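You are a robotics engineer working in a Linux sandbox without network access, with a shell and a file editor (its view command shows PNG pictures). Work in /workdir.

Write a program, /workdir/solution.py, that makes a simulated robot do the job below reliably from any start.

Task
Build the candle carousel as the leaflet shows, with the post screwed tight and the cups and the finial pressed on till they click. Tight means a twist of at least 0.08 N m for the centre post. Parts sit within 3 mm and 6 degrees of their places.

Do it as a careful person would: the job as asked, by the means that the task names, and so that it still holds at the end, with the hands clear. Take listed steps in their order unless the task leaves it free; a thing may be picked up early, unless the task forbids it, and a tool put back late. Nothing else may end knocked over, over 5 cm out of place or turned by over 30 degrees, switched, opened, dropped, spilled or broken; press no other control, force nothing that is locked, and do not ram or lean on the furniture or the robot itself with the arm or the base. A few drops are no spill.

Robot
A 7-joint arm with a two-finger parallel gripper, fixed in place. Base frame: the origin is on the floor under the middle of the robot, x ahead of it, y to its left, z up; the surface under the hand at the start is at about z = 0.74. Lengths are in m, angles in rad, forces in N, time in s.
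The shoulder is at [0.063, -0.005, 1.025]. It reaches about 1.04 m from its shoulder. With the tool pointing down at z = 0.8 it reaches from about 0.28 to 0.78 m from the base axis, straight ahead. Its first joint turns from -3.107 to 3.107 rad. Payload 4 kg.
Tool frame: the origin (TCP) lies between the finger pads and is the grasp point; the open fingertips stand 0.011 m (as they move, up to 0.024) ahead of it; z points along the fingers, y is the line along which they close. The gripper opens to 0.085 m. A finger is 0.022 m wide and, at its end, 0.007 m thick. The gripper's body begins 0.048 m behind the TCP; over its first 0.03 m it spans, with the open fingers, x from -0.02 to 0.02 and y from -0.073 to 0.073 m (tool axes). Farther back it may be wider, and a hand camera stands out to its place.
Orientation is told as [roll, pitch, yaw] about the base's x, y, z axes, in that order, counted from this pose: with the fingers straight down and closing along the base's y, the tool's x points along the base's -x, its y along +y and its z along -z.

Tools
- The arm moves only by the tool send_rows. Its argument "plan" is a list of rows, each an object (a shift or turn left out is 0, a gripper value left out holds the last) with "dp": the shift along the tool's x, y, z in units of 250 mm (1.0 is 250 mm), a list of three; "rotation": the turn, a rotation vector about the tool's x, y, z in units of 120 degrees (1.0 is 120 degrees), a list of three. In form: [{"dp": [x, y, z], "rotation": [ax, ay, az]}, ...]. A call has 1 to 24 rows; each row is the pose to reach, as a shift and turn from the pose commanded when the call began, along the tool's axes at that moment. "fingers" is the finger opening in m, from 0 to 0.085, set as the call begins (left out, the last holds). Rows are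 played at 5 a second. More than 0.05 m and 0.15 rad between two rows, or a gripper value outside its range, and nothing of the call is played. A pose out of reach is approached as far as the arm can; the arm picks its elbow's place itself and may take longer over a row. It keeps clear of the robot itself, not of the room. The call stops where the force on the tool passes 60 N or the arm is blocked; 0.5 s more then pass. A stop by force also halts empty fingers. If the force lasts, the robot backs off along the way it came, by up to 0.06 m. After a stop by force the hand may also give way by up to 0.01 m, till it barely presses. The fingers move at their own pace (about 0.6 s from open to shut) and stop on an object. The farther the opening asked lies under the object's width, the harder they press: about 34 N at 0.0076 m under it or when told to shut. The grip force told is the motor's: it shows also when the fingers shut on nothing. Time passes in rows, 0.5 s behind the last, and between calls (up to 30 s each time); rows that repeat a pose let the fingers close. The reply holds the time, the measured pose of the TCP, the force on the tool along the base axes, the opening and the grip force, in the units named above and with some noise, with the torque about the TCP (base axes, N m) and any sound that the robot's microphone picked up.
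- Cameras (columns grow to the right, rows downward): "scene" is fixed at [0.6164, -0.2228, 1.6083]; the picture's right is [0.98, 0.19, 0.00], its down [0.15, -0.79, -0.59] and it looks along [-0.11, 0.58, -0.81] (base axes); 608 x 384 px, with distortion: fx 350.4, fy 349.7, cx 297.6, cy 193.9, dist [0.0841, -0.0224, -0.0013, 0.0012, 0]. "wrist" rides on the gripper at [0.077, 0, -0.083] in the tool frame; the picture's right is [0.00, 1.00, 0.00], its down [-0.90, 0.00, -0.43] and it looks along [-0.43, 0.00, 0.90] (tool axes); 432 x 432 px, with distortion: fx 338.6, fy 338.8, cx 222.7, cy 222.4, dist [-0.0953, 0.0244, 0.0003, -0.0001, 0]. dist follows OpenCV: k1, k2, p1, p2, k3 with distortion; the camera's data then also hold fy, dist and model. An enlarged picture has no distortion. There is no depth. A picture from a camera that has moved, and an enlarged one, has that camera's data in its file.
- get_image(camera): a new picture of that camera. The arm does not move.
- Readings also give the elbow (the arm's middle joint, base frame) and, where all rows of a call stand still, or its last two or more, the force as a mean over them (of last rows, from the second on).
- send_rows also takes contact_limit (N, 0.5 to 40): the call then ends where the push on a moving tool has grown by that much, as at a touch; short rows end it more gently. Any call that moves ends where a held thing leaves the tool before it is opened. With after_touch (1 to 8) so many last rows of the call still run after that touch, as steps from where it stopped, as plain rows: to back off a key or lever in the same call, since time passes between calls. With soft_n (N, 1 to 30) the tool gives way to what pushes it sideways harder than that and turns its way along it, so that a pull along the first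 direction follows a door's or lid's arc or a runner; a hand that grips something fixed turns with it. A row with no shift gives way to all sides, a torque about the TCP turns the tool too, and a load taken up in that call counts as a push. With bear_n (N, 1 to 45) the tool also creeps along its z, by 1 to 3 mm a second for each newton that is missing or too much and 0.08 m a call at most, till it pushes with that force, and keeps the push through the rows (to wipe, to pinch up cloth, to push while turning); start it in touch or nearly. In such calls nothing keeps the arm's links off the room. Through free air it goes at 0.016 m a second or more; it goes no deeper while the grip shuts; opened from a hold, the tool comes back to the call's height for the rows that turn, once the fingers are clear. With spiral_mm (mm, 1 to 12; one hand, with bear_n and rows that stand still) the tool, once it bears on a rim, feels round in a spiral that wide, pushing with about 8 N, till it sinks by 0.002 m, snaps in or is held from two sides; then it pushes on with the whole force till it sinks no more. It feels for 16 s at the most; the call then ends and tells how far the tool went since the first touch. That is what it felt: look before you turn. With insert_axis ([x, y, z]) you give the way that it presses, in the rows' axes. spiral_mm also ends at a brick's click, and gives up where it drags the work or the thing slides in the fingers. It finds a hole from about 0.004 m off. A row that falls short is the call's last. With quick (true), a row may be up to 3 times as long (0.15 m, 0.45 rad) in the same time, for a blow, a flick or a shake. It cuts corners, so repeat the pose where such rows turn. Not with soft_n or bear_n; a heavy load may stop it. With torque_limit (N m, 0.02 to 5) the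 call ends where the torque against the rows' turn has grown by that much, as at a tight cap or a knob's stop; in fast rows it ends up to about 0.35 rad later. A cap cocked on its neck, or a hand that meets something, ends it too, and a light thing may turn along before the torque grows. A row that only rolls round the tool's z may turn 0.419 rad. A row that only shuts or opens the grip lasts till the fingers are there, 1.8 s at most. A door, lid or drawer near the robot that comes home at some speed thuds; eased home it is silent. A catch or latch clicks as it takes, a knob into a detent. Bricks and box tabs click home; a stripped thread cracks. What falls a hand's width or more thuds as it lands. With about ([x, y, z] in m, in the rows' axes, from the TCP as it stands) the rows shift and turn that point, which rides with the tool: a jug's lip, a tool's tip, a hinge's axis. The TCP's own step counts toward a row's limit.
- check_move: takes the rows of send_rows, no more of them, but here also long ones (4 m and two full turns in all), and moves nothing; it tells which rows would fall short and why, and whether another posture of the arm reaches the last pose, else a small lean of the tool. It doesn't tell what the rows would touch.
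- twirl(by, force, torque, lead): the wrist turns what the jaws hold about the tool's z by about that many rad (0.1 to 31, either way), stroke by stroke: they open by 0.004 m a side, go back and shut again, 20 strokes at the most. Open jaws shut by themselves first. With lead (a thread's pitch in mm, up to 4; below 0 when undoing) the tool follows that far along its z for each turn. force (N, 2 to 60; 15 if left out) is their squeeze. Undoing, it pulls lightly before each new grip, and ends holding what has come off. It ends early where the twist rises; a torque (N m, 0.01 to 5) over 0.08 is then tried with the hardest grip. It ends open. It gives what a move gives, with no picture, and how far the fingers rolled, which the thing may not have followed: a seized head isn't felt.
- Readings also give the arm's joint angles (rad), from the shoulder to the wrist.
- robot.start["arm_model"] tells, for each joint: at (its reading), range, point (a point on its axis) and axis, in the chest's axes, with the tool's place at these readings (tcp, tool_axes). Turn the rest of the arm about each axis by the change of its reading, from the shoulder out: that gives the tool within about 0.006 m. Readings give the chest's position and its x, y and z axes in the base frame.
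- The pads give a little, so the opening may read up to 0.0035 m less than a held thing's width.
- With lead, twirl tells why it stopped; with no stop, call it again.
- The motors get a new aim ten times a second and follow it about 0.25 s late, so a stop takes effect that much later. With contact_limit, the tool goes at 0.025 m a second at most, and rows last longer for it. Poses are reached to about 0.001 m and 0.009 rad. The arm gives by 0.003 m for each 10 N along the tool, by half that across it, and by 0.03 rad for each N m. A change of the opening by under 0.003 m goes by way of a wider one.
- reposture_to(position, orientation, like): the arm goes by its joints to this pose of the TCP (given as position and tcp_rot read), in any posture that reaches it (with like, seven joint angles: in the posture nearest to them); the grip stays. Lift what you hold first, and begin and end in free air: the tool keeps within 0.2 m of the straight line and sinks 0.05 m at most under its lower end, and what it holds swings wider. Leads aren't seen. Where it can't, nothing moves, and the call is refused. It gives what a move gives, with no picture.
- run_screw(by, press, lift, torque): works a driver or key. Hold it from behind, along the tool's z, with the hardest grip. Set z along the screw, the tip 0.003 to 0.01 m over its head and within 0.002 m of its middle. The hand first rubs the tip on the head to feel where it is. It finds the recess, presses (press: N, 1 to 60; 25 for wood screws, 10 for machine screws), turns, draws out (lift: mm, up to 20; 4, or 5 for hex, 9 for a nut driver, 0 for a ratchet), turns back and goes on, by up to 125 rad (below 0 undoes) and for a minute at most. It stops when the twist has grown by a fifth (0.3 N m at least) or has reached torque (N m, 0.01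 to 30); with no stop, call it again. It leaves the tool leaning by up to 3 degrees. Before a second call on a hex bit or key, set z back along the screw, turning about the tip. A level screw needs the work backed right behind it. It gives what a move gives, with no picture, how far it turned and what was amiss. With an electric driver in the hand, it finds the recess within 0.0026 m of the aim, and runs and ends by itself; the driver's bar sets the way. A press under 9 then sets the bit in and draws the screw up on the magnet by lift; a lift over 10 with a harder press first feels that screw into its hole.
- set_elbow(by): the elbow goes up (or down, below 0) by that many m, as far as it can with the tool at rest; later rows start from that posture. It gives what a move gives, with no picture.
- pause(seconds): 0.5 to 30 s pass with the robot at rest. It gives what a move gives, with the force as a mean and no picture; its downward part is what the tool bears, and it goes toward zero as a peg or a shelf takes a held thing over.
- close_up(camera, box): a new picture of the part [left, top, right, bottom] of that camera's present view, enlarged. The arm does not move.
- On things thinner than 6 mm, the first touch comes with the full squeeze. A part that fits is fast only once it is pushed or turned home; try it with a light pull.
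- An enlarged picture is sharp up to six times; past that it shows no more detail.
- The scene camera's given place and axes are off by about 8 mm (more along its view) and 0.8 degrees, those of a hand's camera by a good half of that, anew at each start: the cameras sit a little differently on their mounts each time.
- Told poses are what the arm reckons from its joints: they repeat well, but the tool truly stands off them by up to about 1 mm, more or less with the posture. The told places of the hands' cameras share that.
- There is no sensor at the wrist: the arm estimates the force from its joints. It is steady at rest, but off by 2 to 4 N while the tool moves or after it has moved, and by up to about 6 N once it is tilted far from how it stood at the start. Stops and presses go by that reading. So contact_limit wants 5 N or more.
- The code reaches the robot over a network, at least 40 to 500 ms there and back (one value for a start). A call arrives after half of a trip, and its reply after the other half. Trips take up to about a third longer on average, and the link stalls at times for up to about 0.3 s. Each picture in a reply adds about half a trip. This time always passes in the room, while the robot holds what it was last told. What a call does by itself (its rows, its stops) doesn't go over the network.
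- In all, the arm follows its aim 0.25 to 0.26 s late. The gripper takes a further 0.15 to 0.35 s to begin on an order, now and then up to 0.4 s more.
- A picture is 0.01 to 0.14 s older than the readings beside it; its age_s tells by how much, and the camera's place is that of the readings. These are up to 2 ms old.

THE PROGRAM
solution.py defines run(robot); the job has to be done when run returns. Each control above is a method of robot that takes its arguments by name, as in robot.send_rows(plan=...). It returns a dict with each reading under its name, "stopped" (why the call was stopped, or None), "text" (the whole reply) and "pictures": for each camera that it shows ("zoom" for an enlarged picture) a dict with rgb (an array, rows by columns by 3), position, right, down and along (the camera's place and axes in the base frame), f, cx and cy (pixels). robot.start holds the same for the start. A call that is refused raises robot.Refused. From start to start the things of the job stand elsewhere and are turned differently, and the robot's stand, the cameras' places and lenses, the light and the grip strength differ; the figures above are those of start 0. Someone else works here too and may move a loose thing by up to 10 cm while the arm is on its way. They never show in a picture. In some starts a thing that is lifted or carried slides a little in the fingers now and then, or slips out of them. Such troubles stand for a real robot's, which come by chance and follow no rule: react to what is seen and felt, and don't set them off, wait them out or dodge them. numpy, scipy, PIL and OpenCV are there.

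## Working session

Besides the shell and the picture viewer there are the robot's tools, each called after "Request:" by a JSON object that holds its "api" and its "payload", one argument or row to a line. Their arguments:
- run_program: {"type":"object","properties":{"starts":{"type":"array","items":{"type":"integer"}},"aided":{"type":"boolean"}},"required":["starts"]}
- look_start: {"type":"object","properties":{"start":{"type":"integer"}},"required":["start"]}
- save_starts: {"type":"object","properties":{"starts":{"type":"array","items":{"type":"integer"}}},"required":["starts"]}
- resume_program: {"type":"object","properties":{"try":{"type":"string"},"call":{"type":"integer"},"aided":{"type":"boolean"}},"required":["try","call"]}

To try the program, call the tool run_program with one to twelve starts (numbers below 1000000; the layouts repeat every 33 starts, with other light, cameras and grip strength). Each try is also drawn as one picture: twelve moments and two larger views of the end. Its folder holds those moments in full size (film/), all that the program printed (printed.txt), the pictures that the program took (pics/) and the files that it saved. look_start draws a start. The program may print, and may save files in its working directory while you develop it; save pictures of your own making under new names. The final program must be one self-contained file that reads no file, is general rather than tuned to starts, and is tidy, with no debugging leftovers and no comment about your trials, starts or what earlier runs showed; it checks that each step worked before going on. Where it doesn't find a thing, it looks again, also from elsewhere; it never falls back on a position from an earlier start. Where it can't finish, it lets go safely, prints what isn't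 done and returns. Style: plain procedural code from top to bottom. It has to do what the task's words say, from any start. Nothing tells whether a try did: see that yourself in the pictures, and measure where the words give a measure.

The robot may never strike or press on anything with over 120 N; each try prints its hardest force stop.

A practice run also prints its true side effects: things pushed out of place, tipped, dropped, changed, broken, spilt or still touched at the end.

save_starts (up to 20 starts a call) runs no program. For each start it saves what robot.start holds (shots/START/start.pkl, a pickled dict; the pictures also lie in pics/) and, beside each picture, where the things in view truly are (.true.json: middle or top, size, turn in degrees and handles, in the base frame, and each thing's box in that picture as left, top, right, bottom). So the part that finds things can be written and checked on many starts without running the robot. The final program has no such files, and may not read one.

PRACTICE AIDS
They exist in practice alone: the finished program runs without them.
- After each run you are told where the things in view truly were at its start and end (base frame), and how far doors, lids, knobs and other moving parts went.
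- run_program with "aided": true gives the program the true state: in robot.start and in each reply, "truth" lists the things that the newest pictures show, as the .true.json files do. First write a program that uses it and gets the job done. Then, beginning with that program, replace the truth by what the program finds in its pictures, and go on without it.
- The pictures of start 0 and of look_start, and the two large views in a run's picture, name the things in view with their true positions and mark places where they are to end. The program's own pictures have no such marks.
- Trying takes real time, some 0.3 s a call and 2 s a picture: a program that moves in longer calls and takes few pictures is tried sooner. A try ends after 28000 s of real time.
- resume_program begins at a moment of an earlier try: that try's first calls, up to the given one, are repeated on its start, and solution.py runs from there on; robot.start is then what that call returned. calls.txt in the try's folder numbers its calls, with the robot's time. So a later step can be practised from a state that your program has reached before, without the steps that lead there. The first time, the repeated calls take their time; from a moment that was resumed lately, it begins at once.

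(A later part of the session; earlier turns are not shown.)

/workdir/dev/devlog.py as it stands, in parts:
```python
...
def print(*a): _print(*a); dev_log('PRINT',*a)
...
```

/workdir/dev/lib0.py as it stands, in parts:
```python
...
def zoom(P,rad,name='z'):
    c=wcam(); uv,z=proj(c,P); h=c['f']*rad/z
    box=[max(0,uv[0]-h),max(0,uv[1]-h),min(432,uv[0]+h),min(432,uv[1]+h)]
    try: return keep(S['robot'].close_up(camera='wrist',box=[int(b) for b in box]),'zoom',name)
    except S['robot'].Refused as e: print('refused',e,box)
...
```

Request:
{"api": "run_program", "payload": {
  "starts": [20,21,22,23,24,25,26,27,28,29,30,31]
}}

```text
start 20: the program ran to its end; ended at 998 s after 468 calls; force stops 0; side effects: none; picture: runs/043_start20/film.png
truly, at the start (base frame, m): carousel foot middle [0.482, 0.365, 0.754], turned 9.0 degrees; tealight middle [0.451, 0.126, 0.749], turned -52.0 degrees; tealight middle [0.233, 0.376, 0.749], turned 91.0 degrees; tealight middle [0.2, 0.301, 0.749], turned -90.0 degrees; carousel fan middle [0.779, 0.136, 0.783], turned -40.0 degrees; hanging drop middle [0.532, 0.156, 0.777], turned -48.0 degrees; hanging drop middle [0.563, 0.122, 0.777], turned -48.0 degrees; hanging drop middle [0.593, 0.088, 0.778], turned -48.0 degrees; brass cup middle [0.141, 0.553, 0.752], turned 95.0 degrees; brass cup middle [0.259, 0.607, 0.752], turned -90.0 degrees; brass cup middle [0.361, 0.542, 0.752], turned -175.0 degrees; centre post middle [0.669, 0.247, 0.822], turned -40.0 degrees; flame finial middle [0.618, 0.034, 0.758], turned 142.0 degrees; drop block middle [0.563, 0.122, 0.757], turned -48.0 degrees
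truly, at the end (base frame, m): carousel foot middle [0.483, 0.365, 0.754], turned 9.0 degrees; tealight middle [0.535, 0.345, 0.781], turned -12.0 degrees; tealight middle [0.439, 0.331, 0.781], turned 23.0 degrees; tealight middle [0.474, 0.421, 0.781], turned -51.0 degrees; carousel fan middle [0.485, 0.35, 0.898], turned 9.0 degrees; hanging drop middle [0.549, 0.419, 0.87], turned -114.0 degrees; hanging drop middle [0.403, 0.395, 0.87], turned 22.0 degrees; hanging drop middle [0.497, 0.28, 0.87], turned -53.0 degrees; brass cup middle [0.474, 0.42, 0.768], turned 42.0 degrees; brass cup middle [0.535, 0.345, 0.768], turned -142.0 degrees; brass cup middle [0.439, 0.33, 0.768], turned 121.0 degrees; centre post middle [0.483, 0.365, 0.826], turned -30.0 degrees; flame finial middle [0.483, 0.365, 0.93], turned 136.0 degrees; leaflet middle [0.673, 0.55, 0.873], turned -40.0 degrees; drop block middle [0.562, 0.122, 0.757], turned -48.0 degrees
Trying again: the cup slipped out of the fingers
Trying again: the tealight slipped out of the fingers
The carousel is built.

start 21: the program ran to its end; ended at 704 s after 369 calls; force stops 0; side effects: none; picture: runs/043_start21/film.png
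truly, at the start (base frame, m): carousel foot middle [0.483, -0.158, 0.754], turned 172.0 degrees; tealight middle [0.408, 0.012, 0.749], turned -83.0 degrees; tealight middle [0.305, 0.016, 0.749], turned 30.0 degrees; tealight middle [0.344, 0.2, 0.749], turned 39.0 degrees; carousel fan middle [0.595, -0.486, 0.783], turned -86.0 degrees; hanging drop middle [0.392, -0.336, 0.777], turned -70.0 degrees; hanging drop middle [0.407, -0.379, 0.777], turned -70.0 degrees; hanging drop middle [0.422, -0.422, 0.778], turned -70.0 degrees; brass cup middle [0.622, 0.0, 0.752], turned -66.0 degrees; brass cup middle [0.469, 0.304, 0.752], turned 138.0 degrees; brass cup middle [0.596, 0.299, 0.752], turned 145.0 degrees; centre post middle [0.599, -0.331, 0.822], turned -86.0 degrees; flame finial middle [0.321, -0.495, 0.758], turned 61.0 degrees; leaflet middle [0.786, -0.064, 0.873], turned -95.0 degrees; drop block middle [0.407, -0.379, 0.757], turned -70.0 degrees; peg board middle [0.606, -0.425, 0.76], turned -86.0 degrees
truly, at the end (base frame, m): carousel foot middle [0.483, -0.159, 0.754], turned 172.0 degrees; tealight middle [0.439, -0.124, 0.781], turned -151.0 degrees; tealight middle [0.475, -0.214, 0.781], turned -38.0 degrees; tealight middle [0.535, -0.137, 0.781], turned 57.0 degrees; carousel fan middle [0.469, -0.164, 0.898], turned -68.0 degrees; hanging drop middle [0.551, -0.211, 0.87], turned -123.0 degrees; hanging drop middle [0.403, -0.191, 0.87], turned 13.0 degrees; hanging drop middle [0.495, -0.072, 0.869], turned -91.0 degrees; brass cup middle [0.475, -0.214, 0.768], turned -17.0 degrees; brass cup middle [0.535, -0.138, 0.768], turned -140.0 degrees; brass cup middle [0.439, -0.124, 0.768], turned 153.0 degrees; centre post middle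 [0.483, -0.159, 0.826], turned -94.0 degrees; flame finial middle [0.483, -0.158, 0.93], turned 53.0 degrees; leaflet middle [0.786, -0.064, 0.873], turned -95.0 degrees; drop block middle [0.407, -0.378, 0.757], turned -70.0 degrees
Trying again: the cup slipped out of the fingers
The carousel is built.

start 22: the program ran to its end; ended at 650 s after 327 calls; force stops 0; side effects: none; picture: runs/043_start22/film.png
truly, at the start (base frame, m): carousel foot middle [0.469, -0.037, 0.754], turned -69.0 degrees; tealight middle [0.525, 0.236, 0.749], turned -66.0 degrees; tealight middle [0.656, -0.002, 0.749], turned -83.0 degrees; tealight middle [0.471, 0.114, 0.749], turned -103.0 degrees; carousel fan middle [0.598, -0.381, 0.783], turned -102.0 degrees; hanging drop middle [0.437, -0.19, 0.777], turned -90.0 degrees; hanging drop middle [0.437, -0.235, 0.777], turned -90.0 degrees; hanging drop middle [0.437, -0.28, 0.778], turned -90.0 degrees; brass cup middle [0.387, 0.174, 0.752], turned -114.0 degrees; brass cup middle [0.456, 0.224, 0.752], turned 94.0 degrees; brass cup middle [0.636, 0.077, 0.752], turned -118.0 degrees; centre post middle [0.644, -0.232, 0.822], turned -102.0 degrees; flame finial middle [0.374, -0.264, 0.758], turned 124.0 degrees
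truly, at the end (base frame, m): carousel foot middle [0.469, -0.037, 0.754], turned -69.0 degrees; tealight middle [0.46, -0.092, 0.781], turned -31.0 degrees; tealight middle [0.522, -0.018, 0.781], turned -63.0 degrees; tealight middle [0.426, -0.002, 0.781], turned -83.0 degrees; carousel fan middle [0.454, -0.042, 0.898], turned -70.0 degrees; hanging drop middle [0.388, -0.067, 0.87], turned -129.0 degrees; hanging drop middle [0.535, -0.093, 0.87], turned -10.0 degrees; hanging drop middle [0.484, 0.048, 0.869], turned -101.0 degrees; brass cup middle [0.522, -0.018, 0.768], turned -124.0 degrees; brass cup middle [0.426, -0.002, 0.768], turned 129.0 degrees; brass cup middle [0.46, -0.092, 0.768], turned -158.0 degrees; centre post middle [0.469, -0.037, 0.826], turned -112.0 degrees; flame finial middle [0.469, -0.037, 0.93], turned 114.0 degrees; drop block middle [0.437, -0.235, 0.757], turned -90.0 degrees; leaflet middle [0.797, -0.05, 0.873], turned -90.0 degrees
The carousel is built.

start 23: the program ran to its end; ended at 670 s after 346 calls; force stops 0; side effects: none; picture: runs/043_start23/film.png
truly, at the start (base frame, m): carousel foot middle [0.538, 0.369, 0.754], turned -43.0 degrees; tealight middle [0.394, 0.492, 0.749], turned 41.0 degrees; tealight middle [0.376, 0.558, 0.749], turned -29.0 degrees; tealight middle [0.261, 0.368, 0.749], turned 179.0 degrees; carousel fan middle [0.811, 0.199, 0.783], turned -38.0 degrees; hanging drop middle [0.452, 0.183, 0.777], turned -66.0 degrees; hanging drop middle [0.47, 0.141, 0.777], turned -66.0 degrees; hanging drop middle [0.488, 0.099, 0.778], turned -66.0 degrees; brass cup middle [0.262, 0.558, 0.752], turned -156.0 degrees; brass cup middle [0.396, 0.251, 0.752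], turned 44.0 degrees; brass cup middle [0.337, 0.619, 0.752], turned 119.0 degrees; centre post middle [0.698, 0.307, 0.822], turned -38.0 degrees; flame finial middle [0.519, 0.2, 0.758], turned 148.0 degrees
truly, at the end (base frame, m): carousel foot middle [0.538, 0.369, 0.754], turned -43.0 degrees; tealight middle [0.556, 0.316, 0.781], turned 88.0 degrees; tealight middle [0.484, 0.382, 0.781], turned 18.0 degrees; tealight middle [0.577, 0.41, 0.781], turned 17.0 degrees; carousel fan middle [0.528, 0.358, 0.898], turned -43.0 degrees; hanging drop middle [0.481, 0.305, 0.87], turned -94.0 degrees; hanging drop middle [0.622, 0.351, 0.87], turned -124.0 degrees; hanging drop middle [0.513, 0.451, 0.87], turned -4.0 degrees; brass cup middle [0.555, 0.316, 0.768], turned -108.0 degrees; brass cup middle [0.484, 0.381, 0.768], turned -14.0 degrees; brass cup middle [0.576, 0.41, 0.768], turned -163.0 degrees; centre post middle [0.538, 0.369, 0.826], turned -36.0 degrees; flame finial middle [0.539, 0.369, 0.93], turned 151.0 degrees; drop block middle [0.47, 0.141, 0.757], turned -66.0 degrees; leaflet middle [0.666, 0.625, 0.873], turned -51.0 degrees; peg board middle [0.773, 0.248, 0.76], turned -38.0 degrees
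The carousel is built.

start 24: the program ran to its end; ended at 623 s after 336 calls; force stops 0; side effects: none; picture: runs/043_start24/film.png
truly, at the start (base frame, m): carousel foot middle [0.637, 0.366, 0.754], turned -40.0 degrees; tealight middle [0.466, 0.493, 0.749], turned 104.0 degrees; tealight middle [0.407, 0.629, 0.749], turned -164.0 degrees; tealight middle [0.304, 0.532, 0.749], turned -84.0 degrees; carousel fan middle [0.881, 0.133, 0.783], turned -49.0 degrees; hanging drop middle [0.558, 0.215, 0.777], turned -50.0 degrees; hanging drop middle [0.586, 0.18, 0.777], turned -50.0 degrees; hanging drop middle [0.615, 0.144, 0.778], turned -50.0 degrees; brass cup middle [0.522, 0.556, 0.752], turned 119.0 degrees; brass cup middle [0.374, 0.433, 0.752], turned -90.0 degrees; brass cup middle [0.422, 0.736, 0.752], turned 119.0 degrees; centre post middle [0.791, 0.259, 0.822], turned -49.0 degrees; flame finial middle [0.699, 0.229, 0.758], turned 156.0 degrees; drop block middle [0.586, 0.18, 0.757], turned -50.0 degrees
truly, at the end (base frame, m): carousel foot middle [0.637, 0.366, 0.754], turned -40.0 degrees; tealight middle [0.582, 0.376, 0.781], turned 49.0 degrees; tealight middle [0.673, 0.409, 0.781], turned -159.0 degrees; tealight middle [0.657, 0.313, 0.781], turned -34.0 degrees; carousel fan middle [0.627, 0.354, 0.898], turned -41.0 degrees; hanging drop middle [0.609, 0.447, 0.87], turned -166.0 degrees; hanging drop middle [0.58, 0.301, 0.87], turned -106.0 degrees; hanging drop middle [0.721, 0.35, 0.87], turned 29.0 degrees; brass cup middle [0.673, 0.409, 0.768], turned 153.0 degrees; brass cup middle [0.582, 0.375, 0.768], turned -85.0 degrees; brass cup middle [0.657, 0.313, 0.768], turned 140.0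 degrees; centre post middle [0.637, 0.366, 0.826], turned -43.0 degrees; flame finial middle [0.637, 0.366, 0.93], turned 160.0 degrees; drop block middle [0.586, 0.18, 0.757], turned -51.0 degrees; leaflet middle [0.837, 0.538, 0.873], turned -48.0 degrees; peg board middle [0.853, 0.188, 0.76], turned -49.0 degrees
The carousel is built.

start 25: the program ran to its end; ended at 735 s after 332 calls; force stops 0; side effects: none; picture: runs/043_start25/film.png
truly, at the start (base frame, m): carousel foot middle [0.508, 0.366, 0.754], turned -45.0 degrees; tealight middle [0.436, 0.722, 0.749], turned -42.0 degrees; tealight middle [0.426, 0.205, 0.749], turned -154.0 degrees; tealight middle [0.247, 0.695, 0.749], turned 168.0 degrees; carousel fan middle [0.781, 0.21, 0.783], turned -43.0 degrees; hanging drop middle [0.557, 0.223, 0.777], turned -68.0 degrees; hanging drop middle [0.573, 0.181, 0.777], turned -68.0 degrees; hanging drop middle [0.59, 0.138, 0.778], turned -68.0 degrees; brass cup middle [0.594, 0.472, 0.752], turned -135.0 degrees; brass cup middle [0.317, 0.379, 0.752], turned -28.0 degrees; brass cup middle [0.366, 0.521, 0.752], turned 111.0 degrees; centre post middle [0.677, 0.327, 0.822], turned -43.0 degrees; flame finial middle [0.478, 0.117, 0.758], turned -74.0 degrees
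truly, at the end (base frame, m): carousel foot middle [0.507, 0.368, 0.754], turned -47.0 degrees; tealight middle [0.519, 0.313, 0.781], turned -44.0 degrees; tealight middle [0.547, 0.406, 0.781], turned -66.0 degrees; tealight middle [0.453, 0.384, 0.781], turned -179.0 degrees; carousel fan middle [0.495, 0.358, 0.898], turned -47.0 degrees; hanging drop middle [0.443, 0.309, 0.87], turned 20.0 degrees; hanging drop middle [0.588, 0.343, 0.87], turned -85.0 degrees; hanging drop middle [0.486, 0.452, 0.869], turned -146.0 degrees; brass cup middle [0.519, 0.313, 0.768], turned -136.0 degrees; brass cup middle [0.453, 0.384, 0.768], turned 0.0 degrees; brass cup middle [0.547, 0.406, 0.768], turned 64.0 degrees; centre post middle [0.507, 0.368, 0.826], turned -45.0 degrees; flame finial middle [0.506, 0.368, 0.93], turned -76.0 degrees; leaflet middle [0.741, 0.541, 0.873], turned -47.0 degrees; drop block middle [0.573, 0.181, 0.757], turned -68.0 degrees; peg board middle [0.747, 0.263, 0.76], turned -43.0 degrees
The carousel is built.

start 26: the program ran to its end; ended at 661 s after 331 calls; force stops 0; side effects: none; picture: runs/043_start26/film.png
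truly, at the start (base frame, m): carousel foot middle [0.538, 0.388, 0.754], turned -49.0 degrees; tealight middle [0.449, 0.244, 0.749], turned 116.0 degrees; tealight middle [0.301, 0.417, 0.749], turned 68.0 degrees; tealight middle [0.41, 0.629, 0.749], turned 6.0 degrees; carousel fan middle [0.799, 0.152, 0.783], turned -39.0 degrees; hanging drop middle [0.538, 0.166, 0.777], turned -64.0 degrees; hanging drop middle [0.558, 0.125, 0.777], turned -64.0 degrees; hanging drop middle [0.577, 0.084, 0.778], turned -64.0 degrees; brass cup middle [0.363, 0.49, 0.752], turned 40.0 degrees; brass cup middle [0.207, 0.38, 0.752], turned -174.0 degrees; brass cup middle [0.357, 0.382, 0.752], turned -133.0 degrees; centre post middle [0.688, 0.262, 0.822], turned -39.0 degrees; flame finial middle [0.552, 0.026, 0.758], turned 61.0 degrees; drop block middle [0.558, 0.126, 0.757], turned -64.0 degrees; peg board middle [0.762, 0.202, 0.76], turned -39.0 degrees; leaflet middle [0.738, 0.518, 0.873], turned -42.0 degrees
truly, at the end (base frame, m): carousel foot middle [0.539, 0.387, 0.754], turned -49.0 degrees; tealight middle [0.486, 0.406, 0.781], turned 127.0 degrees; tealight middle [0.581, 0.424, 0.781], turned 4.0 degrees; tealight middle [0.549, 0.332, 0.781], turned 62.0 degrees; carousel fan middle [0.527, 0.377, 0.898], turned -49.0 degrees; hanging drop middle [0.523, 0.471, 0.87], turned -38.0 degrees; hanging drop middle [0.473, 0.331, 0.87], turned -83.0 degrees; hanging drop middle [0.62, 0.358, 0.87], turned -113.0 degrees; brass cup middle [0.486, 0.406, 0.768], turned 51.0 degrees; brass cup middle [0.549, 0.332, 0.768], turned -118.0 degrees; brass cup middle [0.581, 0.424, 0.768], turned -63.0 degrees; centre post middle [0.539, 0.387, 0.826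], turned -28.0 degrees; flame finial middle [0.539, 0.387, 0.93], turned 57.0 degrees; leaflet middle [0.738, 0.518, 0.873], turned -42.0 degrees; drop block middle [0.558, 0.125, 0.757], turned -64.0 degrees
The carousel is built.

start 27: the program ran to its end; ended at 762 s after 361 calls; force stops 0; side effects: none; picture: runs/043_start27/film.png
truly, at the start (base frame, m): carousel foot middle [0.566, 0.378, 0.754], turned 155.0 degrees; tealight middle [0.381, 0.568, 0.749], turned -17.0 degrees; tealight middle [0.421, 0.206, 0.749], turned 175.0 degrees; tealight middle [0.424, 0.509, 0.749], turned -52.0 degrees; carousel fan middle [0.858, 0.15, 0.783], turned -51.0 degrees; hanging drop middle [0.601, 0.182, 0.777], turned -56.0 degrees; hanging drop middle [0.626, 0.145, 0.777], turned -56.0 degrees; hanging drop middle [0.651, 0.107, 0.778], turned -56.0 degrees; brass cup middle [0.283, 0.531, 0.752], turned -30.0 degrees; brass cup middle [0.237, 0.606, 0.752], turned -129.0 degrees; brass cup middle [0.413, 0.64, 0.752], turned -75.0 degrees; centre post middle [0.771, 0.28, 0.822], turned -51.0 degrees; flame finial middle [0.618, -0.016, 0.758], turned -11.0 degrees; drop block middle [0.626, 0.145, 0.757], turned -56.0 degrees
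truly, at the end (base frame, m): carousel foot middle [0.566, 0.377, 0.754], turned 155.0 degrees; tealight middle [0.543, 0.327, 0.781], turned 33.0 degrees; tealight middle [0.534, 0.423, 0.781], turned 105.0 degrees; tealight middle [0.622, 0.383, 0.781], turned -17.0 degrees; carousel fan middle [0.551, 0.376, 0.898], turned -84.0 degrees; hanging drop middle [0.616, 0.308, 0.87], turned 9.0 degrees; hanging drop middle [0.48, 0.37, 0.87], turned -83.0 degrees; hanging drop middle [0.601, 0.455, 0.87], turned 22.0 degrees; brass cup middle [0.534, 0.423, 0.768], turned -34.0 degrees; brass cup middle [0.622, 0.383, 0.768], turned -94.0 degrees; brass cup middle [0.543, 0.327, 0.768], turned -54.0 degrees; centre post middle [0.566, 0.377, 0.826], turned -60.0 degrees; flame finial middle [0.566, 0.378, 0.93], turned -6.0 degrees; drop block middle [0.626, 0.144, 0.757], turned -56.0 degrees; leaflet middle [0.712, 0.587, 0.873], turned -47.0 degrees
Trying again: the cup is not where it was
The carousel is built.

start 28: the program ran to its end; ended at 580 s after 318 calls; force stops 0; side effects: none; picture: runs/043_start28/film.png
truly, at the start (base frame, m): carousel foot middle [0.446, -0.106, 0.754], turned 13.0 degrees; tealight middle [0.6, -0.169, 0.749], turned 98.0 degrees; tealight middle [0.389, 0.171, 0.749], turned 160.0 degrees; tealight middle [0.604, -0.052, 0.749], turned -82.0 degrees; carousel fan middle [0.566, -0.449, 0.783], turned -86.0 degrees; hanging drop middle [0.37, -0.278, 0.777], turned -93.0 degrees; hanging drop middle [0.368, -0.323, 0.777], turned -93.0 degrees; hanging drop middle [0.365, -0.368, 0.778], turned -93.0 degrees; brass cup middle [0.46, 0.113, 0.752], turned -92.0 degrees; brass cup middle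 [0.618, 0.191, 0.752], turned -116.0 degrees; brass cup middle [0.705, 0.107, 0.752], turned 4.0 degrees; centre post middle [0.57, -0.293, 0.822], turned -86.0 degrees; flame finial middle [0.444, -0.449, 0.758], turned 11.0 degrees; drop block middle [0.368, -0.323, 0.757], turned -93.0 degrees; peg board middle [0.577, -0.388, 0.76], turned -86.0 degrees
truly, at the end (base frame, m): carousel foot middle [0.446, -0.107, 0.754], turned 13.0 degrees; tealight middle [0.406, -0.145, 0.781], turned 140.0 degrees; tealight middle [0.5, -0.123, 0.781], turned -173.0 degrees; tealight middle [0.434, -0.052, 0.781], turned -70.0 degrees; carousel fan middle [0.432, -0.102, 0.898], turned -107.0 degrees; hanging drop middle [0.364, -0.081, 0.87], turned -6.0 degrees; hanging drop middle [0.51, -0.048, 0.869], turned -125.0 degrees; hanging drop middle [0.465, -0.191, 0.87], turned -111.0 degrees; brass cup middle [0.405, -0.145, 0.768], turned -79.0 degrees; brass cup middle [0.5, -0.123, 0.768], turned -73.0 degrees; brass cup middle [0.434, -0.052, 0.768], turned 17.0 degrees; centre post middle [0.446, -0.107, 0.826], turned -88.0 degrees; flame finial middle [0.446, -0.107, 0.93], turned 8.0 degrees; drop block middle [0.368, -0.322, 0.757], turned -93.0 degrees
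The carousel is built.

start 29: the program ran to its end; ended at 685 s after 372 calls; force stops 0; side effects: none; picture: runs/043_start29/film.png
truly, at the start (base frame, m): carousel foot middle [0.587, 0.327, 0.754], turned 146.0 degrees; tealight middle [0.447, 0.228, 0.749], turned 64.0 degrees; tealight middle [0.408, 0.301, 0.749], turned -40.0 degrees; tealight middle [0.324, 0.605, 0.749], turned 77.0 degrees; carousel fan middle [0.839, 0.122, 0.783], turned -44.0 degrees; hanging drop middle [0.639, 0.113, 0.777], turned -56.0 degrees; hanging drop middle [0.664, 0.075, 0.777], turned -56.0 degrees; hanging drop middle [0.688, 0.037, 0.778], turned -56.0 degrees; brass cup middle [0.469, 0.692, 0.752], turned 136.0 degrees; brass cup middle [0.304, 0.304, 0.752], turned -9.0 degrees; brass cup middle [0.471, 0.478, 0.752], turned -164.0 degrees; centre post middle [0.738, 0.24, 0.822], turned -44.0 degrees; flame finial middle [0.566, 0.035, 0.758], turned -115.0 degrees; drop block middle [0.664, 0.075, 0.757], turned -56.0 degrees
truly, at the end (base frame, m): carousel foot middle [0.588, 0.327, 0.754], turned 146.0 degrees; tealight middle [0.644, 0.324, 0.781], turned 75.0 degrees; tealight middle [0.557, 0.281, 0.781], turned -90.0 degrees; tealight middle [0.563, 0.378, 0.781], turned 13.0 degrees; carousel fan middle [0.573, 0.328, 0.898], turned -94.0 degrees; hanging drop middle [0.501, 0.333, 0.87], turned -94.0 degrees; hanging drop middle [0.625, 0.25, 0.87], turned -142.0 degrees; hanging drop middle [0.635, 0.398, 0.869], turned 53.0 degrees; brass cup middle [0.644, 0.323, 0.768], turned -138.0 degrees; brass cup middle [0.563, 0.377, 0.768], turned 32.0 degrees; brass cup middle [0.557, 0.28, 0.768], turned 148.0 degrees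; centre post middle [0.588, 0.327, 0.826], turned -48.0 degrees; flame finial middle [0.588, 0.327, 0.93], turned -103.0 degrees; drop block middle [0.663, 0.075, 0.757], turned -57.0 degrees; peg board middle [0.806, 0.175, 0.76], turned -44.0 degrees; leaflet middle [0.733, 0.527, 0.873], turned -37.0 degrees
Trying again: the cup slipped out of the fingers
The carousel is built.

start 30: the program ran to its end; ended at 669 s after 338 calls; force stops 0; side effects: none; picture: runs/043_start30/film.png
truly, at the start (base frame, m): carousel foot middle [0.472, 0.402, 0.754], turned -45.0 degrees; tealight middle [0.379, 0.295, 0.749], turned 94.0 degrees; tealight middle [0.587, 0.484, 0.749], turned -47.0 degrees; tealight middle [0.106, 0.529, 0.749], turned 48.0 degrees; carousel fan middle [0.778, 0.207, 0.783], turned -52.0 degrees; hanging drop middle [0.534, 0.213, 0.777], turned -74.0 degrees; hanging drop middle [0.546, 0.169, 0.777], turned -74.0 degrees; hanging drop middle [0.558, 0.125, 0.778], turned -74.0 degrees; brass cup middle [0.267, 0.752, 0.752], turned -11.0 degrees; brass cup middle [0.43, 0.545, 0.752], turned -119.0 degrees; brass cup middle [0.219, 0.481, 0.752], turned -122.0 degrees; centre post middle [0.694, 0.338, 0.822], turned -52.0 degrees; flame finial middle [0.403, 0.209, 0.758], turned 16.0 degrees; drop block middle [0.546, 0.169, 0.757], turned -74.0 degrees; peg board middle [0.753, 0.263, 0.76], turned -52.0 degrees
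truly, at the end (base frame, m): carousel foot middle [0.473, 0.402, 0.754], turned -45.0 degrees; tealight middle [0.512, 0.442, 0.781], turned 109.0 degrees; tealight middle [0.487, 0.348, 0.781], turned -2.0 degrees; tealight middle [0.419, 0.416, 0.781], turned 34.0 degrees; carousel fan middle [0.461, 0.391, 0.898], turned -46.0 degrees; hanging drop middle [0.411, 0.342, 0.87], turned -106.0 degrees; hanging drop middle [0.452, 0.485, 0.869], turned -47.0 degrees; hanging drop middle [0.555, 0.378, 0.87], turned -119.0 degrees; brass cup middle [0.487, 0.347, 0.768], turned -56.0 degrees; brass cup middle [0.419, 0.416, 0.768], turned -89.0 degrees; brass cup middle [0.512, 0.441, 0.768], turned -152.0 degrees; centre post middle [0.473, 0.402, 0.826], turned -52.0 degrees; flame finial middle [0.472, 0.402, 0.93], turned 14.0 degrees; leaflet middle [0.629, 0.652, 0.873], turned -42.0 degrees; drop block middle [0.546, 0.169, 0.757], turned -74.0 degrees
The carousel is built.

start 31: the program ran to its end; ended at 693 s after 336 calls; force stops 0; side effects: none; picture: runs/043_start31/film.png
truly, at the start (base frame, m): carousel foot middle [0.393, 0.295, 0.754], turned 134.0 degrees; tealight middle [0.466, 0.542, 0.749], turned -76.0 degrees; tealight middle [0.499, 0.443, 0.749], turned 161.0 degrees; tealight middle [0.217, 0.636, 0.749], turned -99.0 degrees; carousel fan middle [0.655, 0.229, 0.783], turned -54.0 degrees; hanging drop middle [0.479, 0.197, 0.777], turned -48.0 degrees; hanging drop middle [0.508, 0.163, 0.777], turned -48.0 degrees; hanging drop middle [0.538, 0.129, 0.778], turned -48.0 degrees; brass cup middle [0.117, 0.381, 0.752], turned 141.0 degrees; brass cup middle [0.286, 0.503, 0.752], turned 55.0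 degrees; brass cup middle [0.194, 0.533, 0.752], turned 20.0 degrees; centre post middle [0.578, 0.364, 0.822], turned -54.0 degrees; flame finial middle [0.614, 0.068, 0.758], turned -6.0 degrees; drop block middle [0.508, 0.163, 0.757], turned -48.0 degrees; peg board middle [0.633, 0.287, 0.76], turned -54.0 degrees
truly, at the end (base frame, m): carousel foot middle [0.394, 0.295, 0.754], turned 134.0 degrees; tealight middle [0.354, 0.256, 0.781], turned -62.0 degrees; tealight middle [0.381, 0.349, 0.781], turned 174.0 degrees; tealight middle [0.448, 0.279, 0.781], turned -80.0 degrees; carousel fan middle [0.398, 0.28, 0.898], turned 14.0 degrees; hanging drop middle [0.456, 0.355, 0.87], turned 80.0 degrees; hanging drop middle [0.414, 0.211, 0.87], turned 69.0 degrees; brass cup middle [0.38, 0.349, 0.768], turned 95.0 degrees; brass cup middle [0.353, 0.256, 0.768], turned 83.0 degrees; brass cup middle [0.447, 0.279, 0.768], turned -42.0 degrees; centre post middle [0.394, 0.295, 0.826], turned -56.0 degrees; flame finial middle [0.394, 0.295, 0.93], turned -8.0 degrees; drop block middle [0.508, 0.163, 0.757], turned -48.0 degrees; peg board middle [0.633, 0.287, 0.76], turned -54.0 degrees; leaflet middle [0.665, 0.553, 0.873], turned -47.0 degrees
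The carousel is built.
```

```bash
cd /workdir; ls runs/043_start31 runs/043_start31/film; ls runs/043_start31/pics | tail -24; python3 - <<'EOF'
import cv2,glob,numpy as np
T=[]
for s in range(20,32):
    im=cv2.imread(f'runs/043_start{s}/film.png')[600:1000,760:1160].copy()
    cv2.putText(im,str(s),(5,390),0,1,(0,0,255),2); T.append(im)
cv2.imwrite('tmp/ends043.png',np.vstack([np.hstack(T[i:i+4]) for i in (0,4,8)]))
EOF
```

```text
runs/043_start31:
calls.txt
film
film.png
pics
printed.txt
solution.py

runs/043_start31/film:
00_0s.png
01_27s.png
02_46s.png
03_74s.png
04_90s.png
05_228s.png
06_272s.png
07_339s.png
08_400s.png
09_495s.png
10_582s.png
11_693s.png
357_zoom.json
357_zoom.png
359_zoom.json
359_zoom.png
360_zoom.json
360_zoom.png
361_zoom.json
361_zoom.png
362_zoom.json
362_zoom.png
363_zoom.json
363_zoom.png
366_zoom.json
366_zoom.png
367_zoom.json
367_zoom.png
368_zoom.json
368_zoom.png
370_zoom.json
370_zoom.png
371_zoom.json
371_zoom.png
373_zoom.json
373_zoom.png
```

View /workdir/tmp/ends043.png

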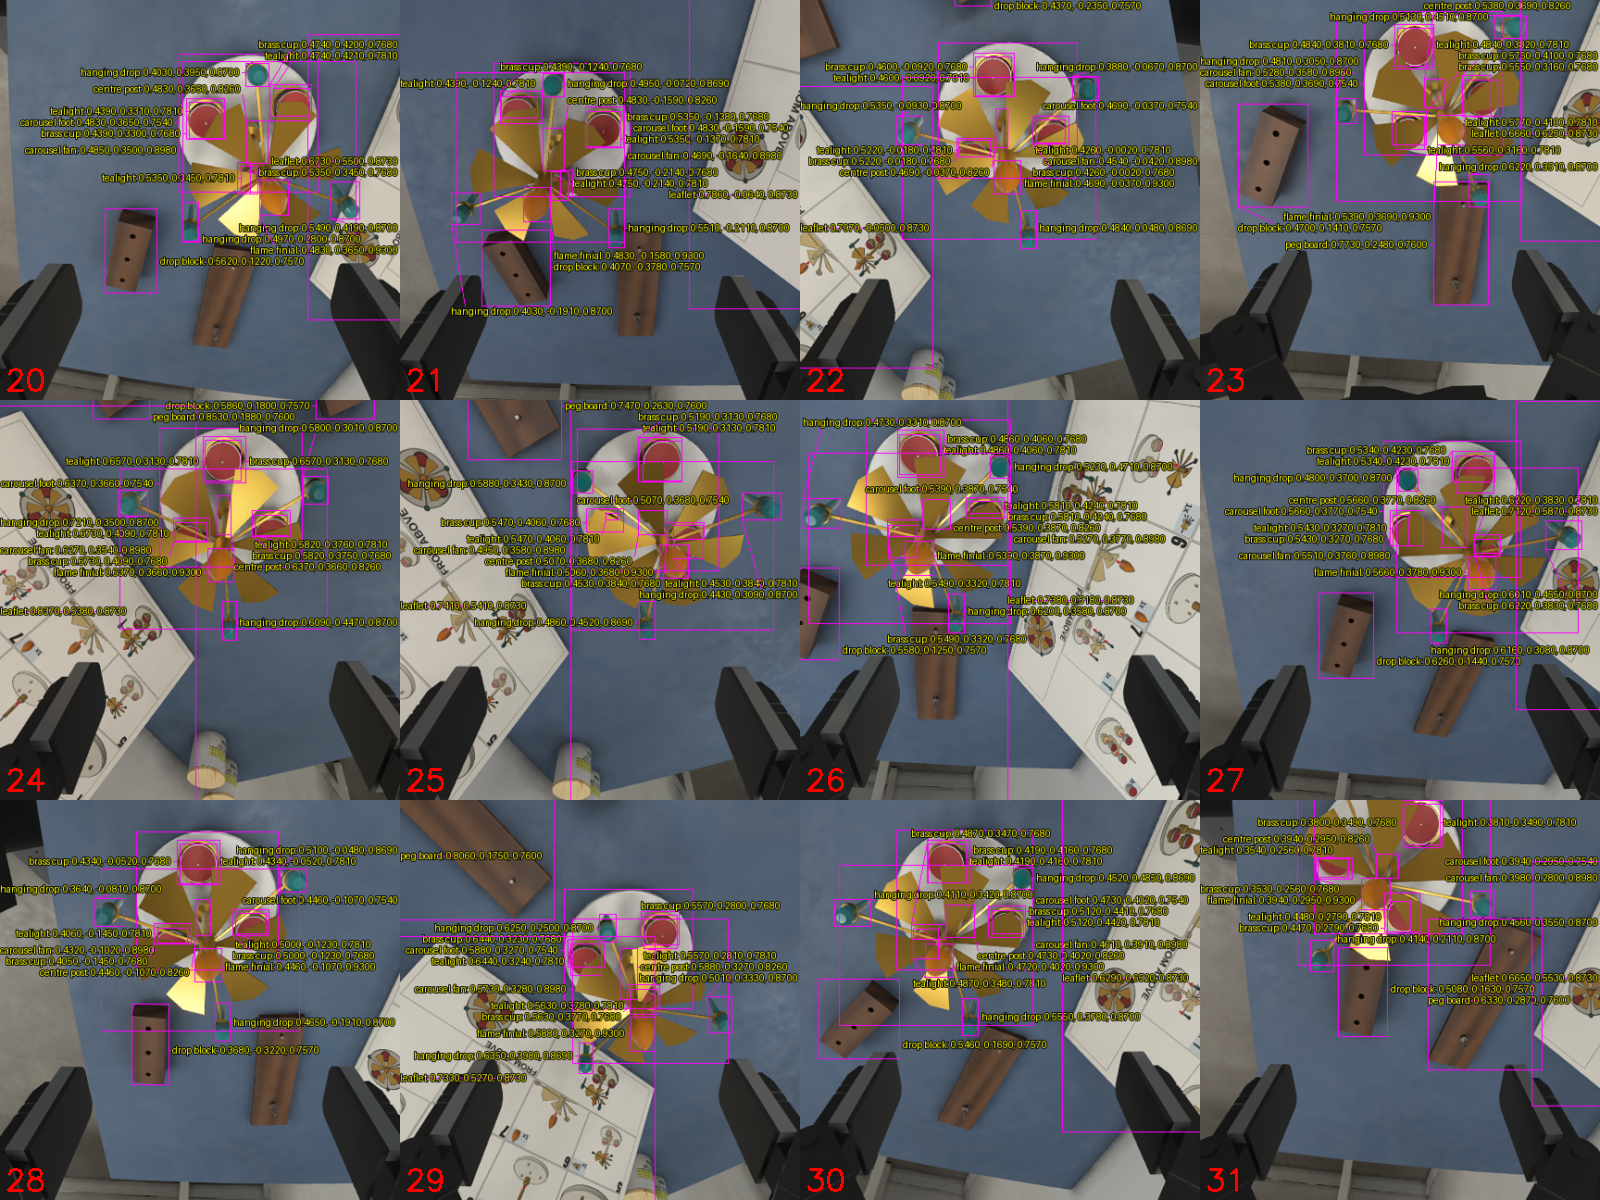

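View /workdir/runs/043_start31/film.png

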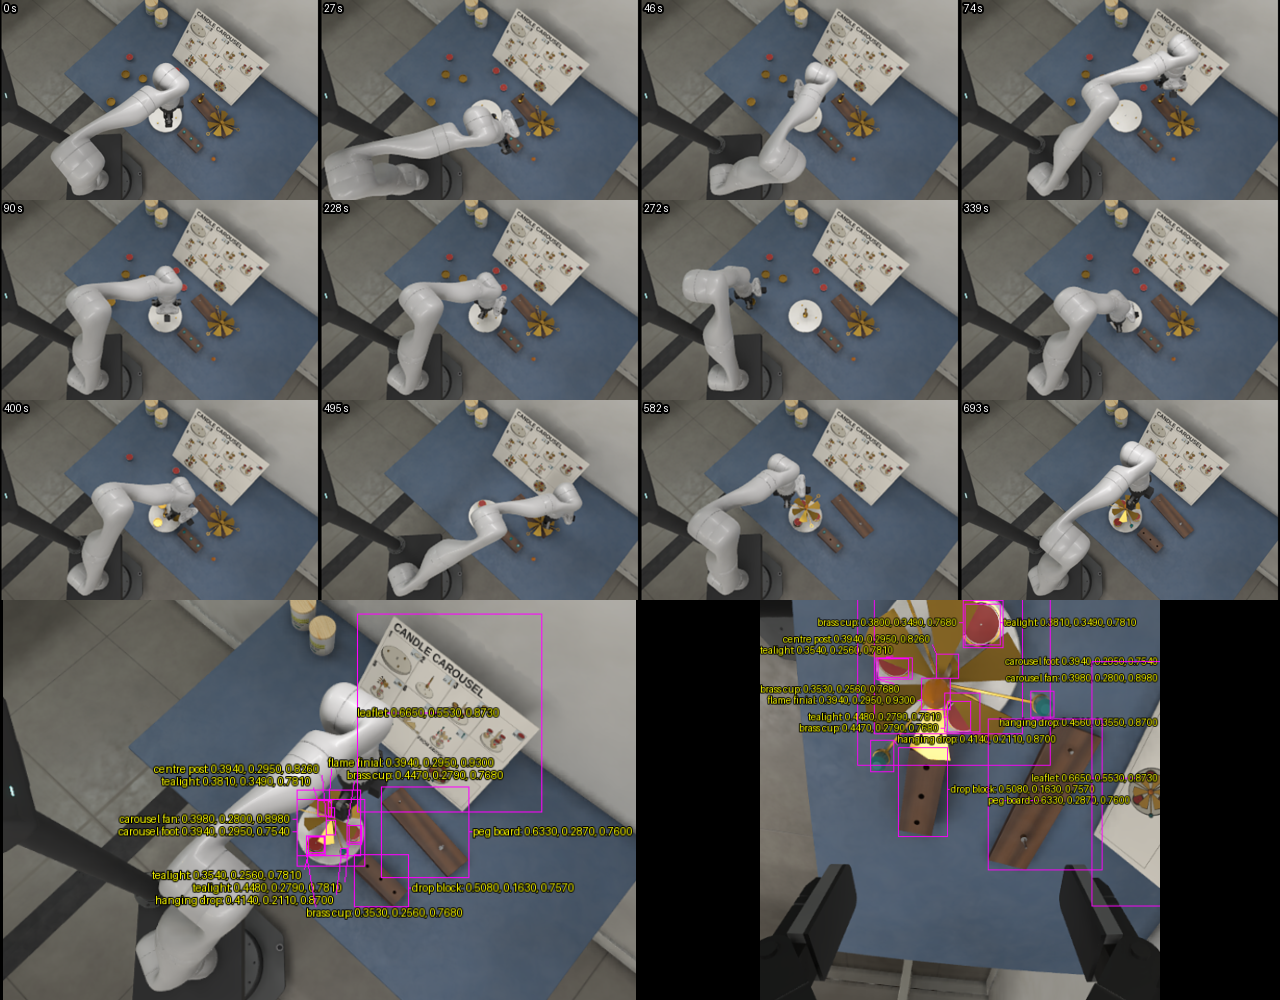

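```bash
cd /workdir; python3 - <<'EOF'
import cv2,glob,numpy as np
F=sorted(glob.glob('runs/043_start31/pics/*zoom.png'))[-12:]
T=[]
for f in F[:8]:
    im=cv2.resize(cv2.imread(f),(330,330)); cv2.putText(im,f[-12:-9],(5,320),0,0.7,(0,0,255),2); T.append(im)
cv2.imwrite('tmp/e31.png',np.vstack([np.hstack(T[:4]),np.hstack(T[4:])]))
# true end places (mm) from the reply: foot x,y,yaw; fan yaw; drops; cups; tealights; finial
D={20:((483,365,9),9,[(549,419),(403,395),(497,280)],[(474,420),(535,345),(439,330)],[(535,345),(439,331),(474,421)],(483,365)),
21:((483,-159,172),-68,[(551,-211),(403,-191),(495,-72)],[(475,-214),(535,-138),(439,-124)],[(439,-124),(475,-214),(535,-137)],(483,-158)),
22:((469,-37,-69),-70,[(388,-67),(535,-93),(484,48)],[(522,-18),(426,-2),(460,-92)],[(460,-92),(522,-18),(426,-2)],(469,-37)),
23:((538,369,-43),-43,[(481,305),(622,351),(513,451)],[(555,316),(484,381),(576,410)],[(556,316),(484,382),(577,410)],(539,369)),
24:((637,366,-40),-41,[(609,447),(580,301),(721,350)],[(673,409),(582,375),(657,313)],[(582,376),(673,409),(657,313)],(637,366)),
25:((507,368,-47),-47,[(443,309),(588,343),(486,452)],[(519,313),(453,384),(547,406)],[(519,313),(547,406),(453,384)],(506,368)),
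26:((539,387,-49),-49,[(523,471),(473,331),(620,358)],[(486,406),(549,332),(581,424)],[(486,406),(581,424),(549,332)],(539,387)),
27:((566,377,155),-84,[(616,308),(480,370),(601,455)],[(534,423),(622,383),(543,327)],[(543,327),(534,423),(622,383)],(566,378)),
28:((446,-107,13),-107,[(364,-81),(510,-48),(465,-191)],[(405,-145),(500,-123),(434,-52)],[(406,-145),(500,-123),(434,-52)],(446,-107)),
29:((588,327,146),-94,[(501,333),(625,250),(635,398)],[(644,323),(563,377),(557,280)],[(644,324),(557,281),(563,378)],(588,327)),
30:((473,402,-45),-46,[(411,342),(452,485),(555,378)],[(487,347),(419,416),(512,441)],[(512,442),(487,348),(419,416)],(472,402)),
31:((394,295,134),14,[(456,355),(414,211)],[(380,349),(353,256),(447,279)],[(354,256),(381,349),(448,279)],(394,295))}
for s,((x,y,a),fa,dr,cu,te,fi) in D.items():
    def off(P,r,a0): return max(min(np.hypot(px-x-r*np.cos(np.radians(a+a0+120*k)),py-y-r*np.sin(np.radians(a+a0+120*k))) for k in range(3)) for px,py in P)
    print(s,'fan deg',(fa-a+60)%120-60,'drops %.1f cups %.1f tealights %.1f finial %.1f'%(off(dr,86,30),off(cu,56,90),off(te,56,90),off([fi],0,0)))
EOF
```

```text
20 fan deg 0 drops 0.9 cups 0.5 tealights 1.3 finial 0.0
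21 fan deg 0 drops 1.8 cups 0.5 tealights 1.0 finial 1.0
22 fan deg -1 drops 2.1 cups 1.3 tealights 1.3 finial 0.0
23 fan deg 0 drops 2.0 cups 0.8 tealights 1.7 finial 1.0
24 fan deg -1 drops 1.9 cups 0.9 tealights 0.9 finial 0.0
25 fan deg 0 drops 1.7 cups 1.0 tealights 1.0 finial 1.0
26 fan deg 0 drops 1.2 cups 0.8 tealights 0.8 finial 0.0
27 fan deg 1 drops 1.6 cups 1.1 tealights 1.1 finial 1.0
28 fan deg 0 drops 1.2 cups 0.7 tealights 1.0 finial 0.0
29 fan deg 0 drops 1.2 cups 0.7 tealights 0.9 finial 0.0
30 fan deg -1 drops 2.0 cups 1.0 tealights 0.7 finial 1.0
31 fan deg 0 drops 1.0 cups 1.0 tealights 0.6 finial 0.0
```

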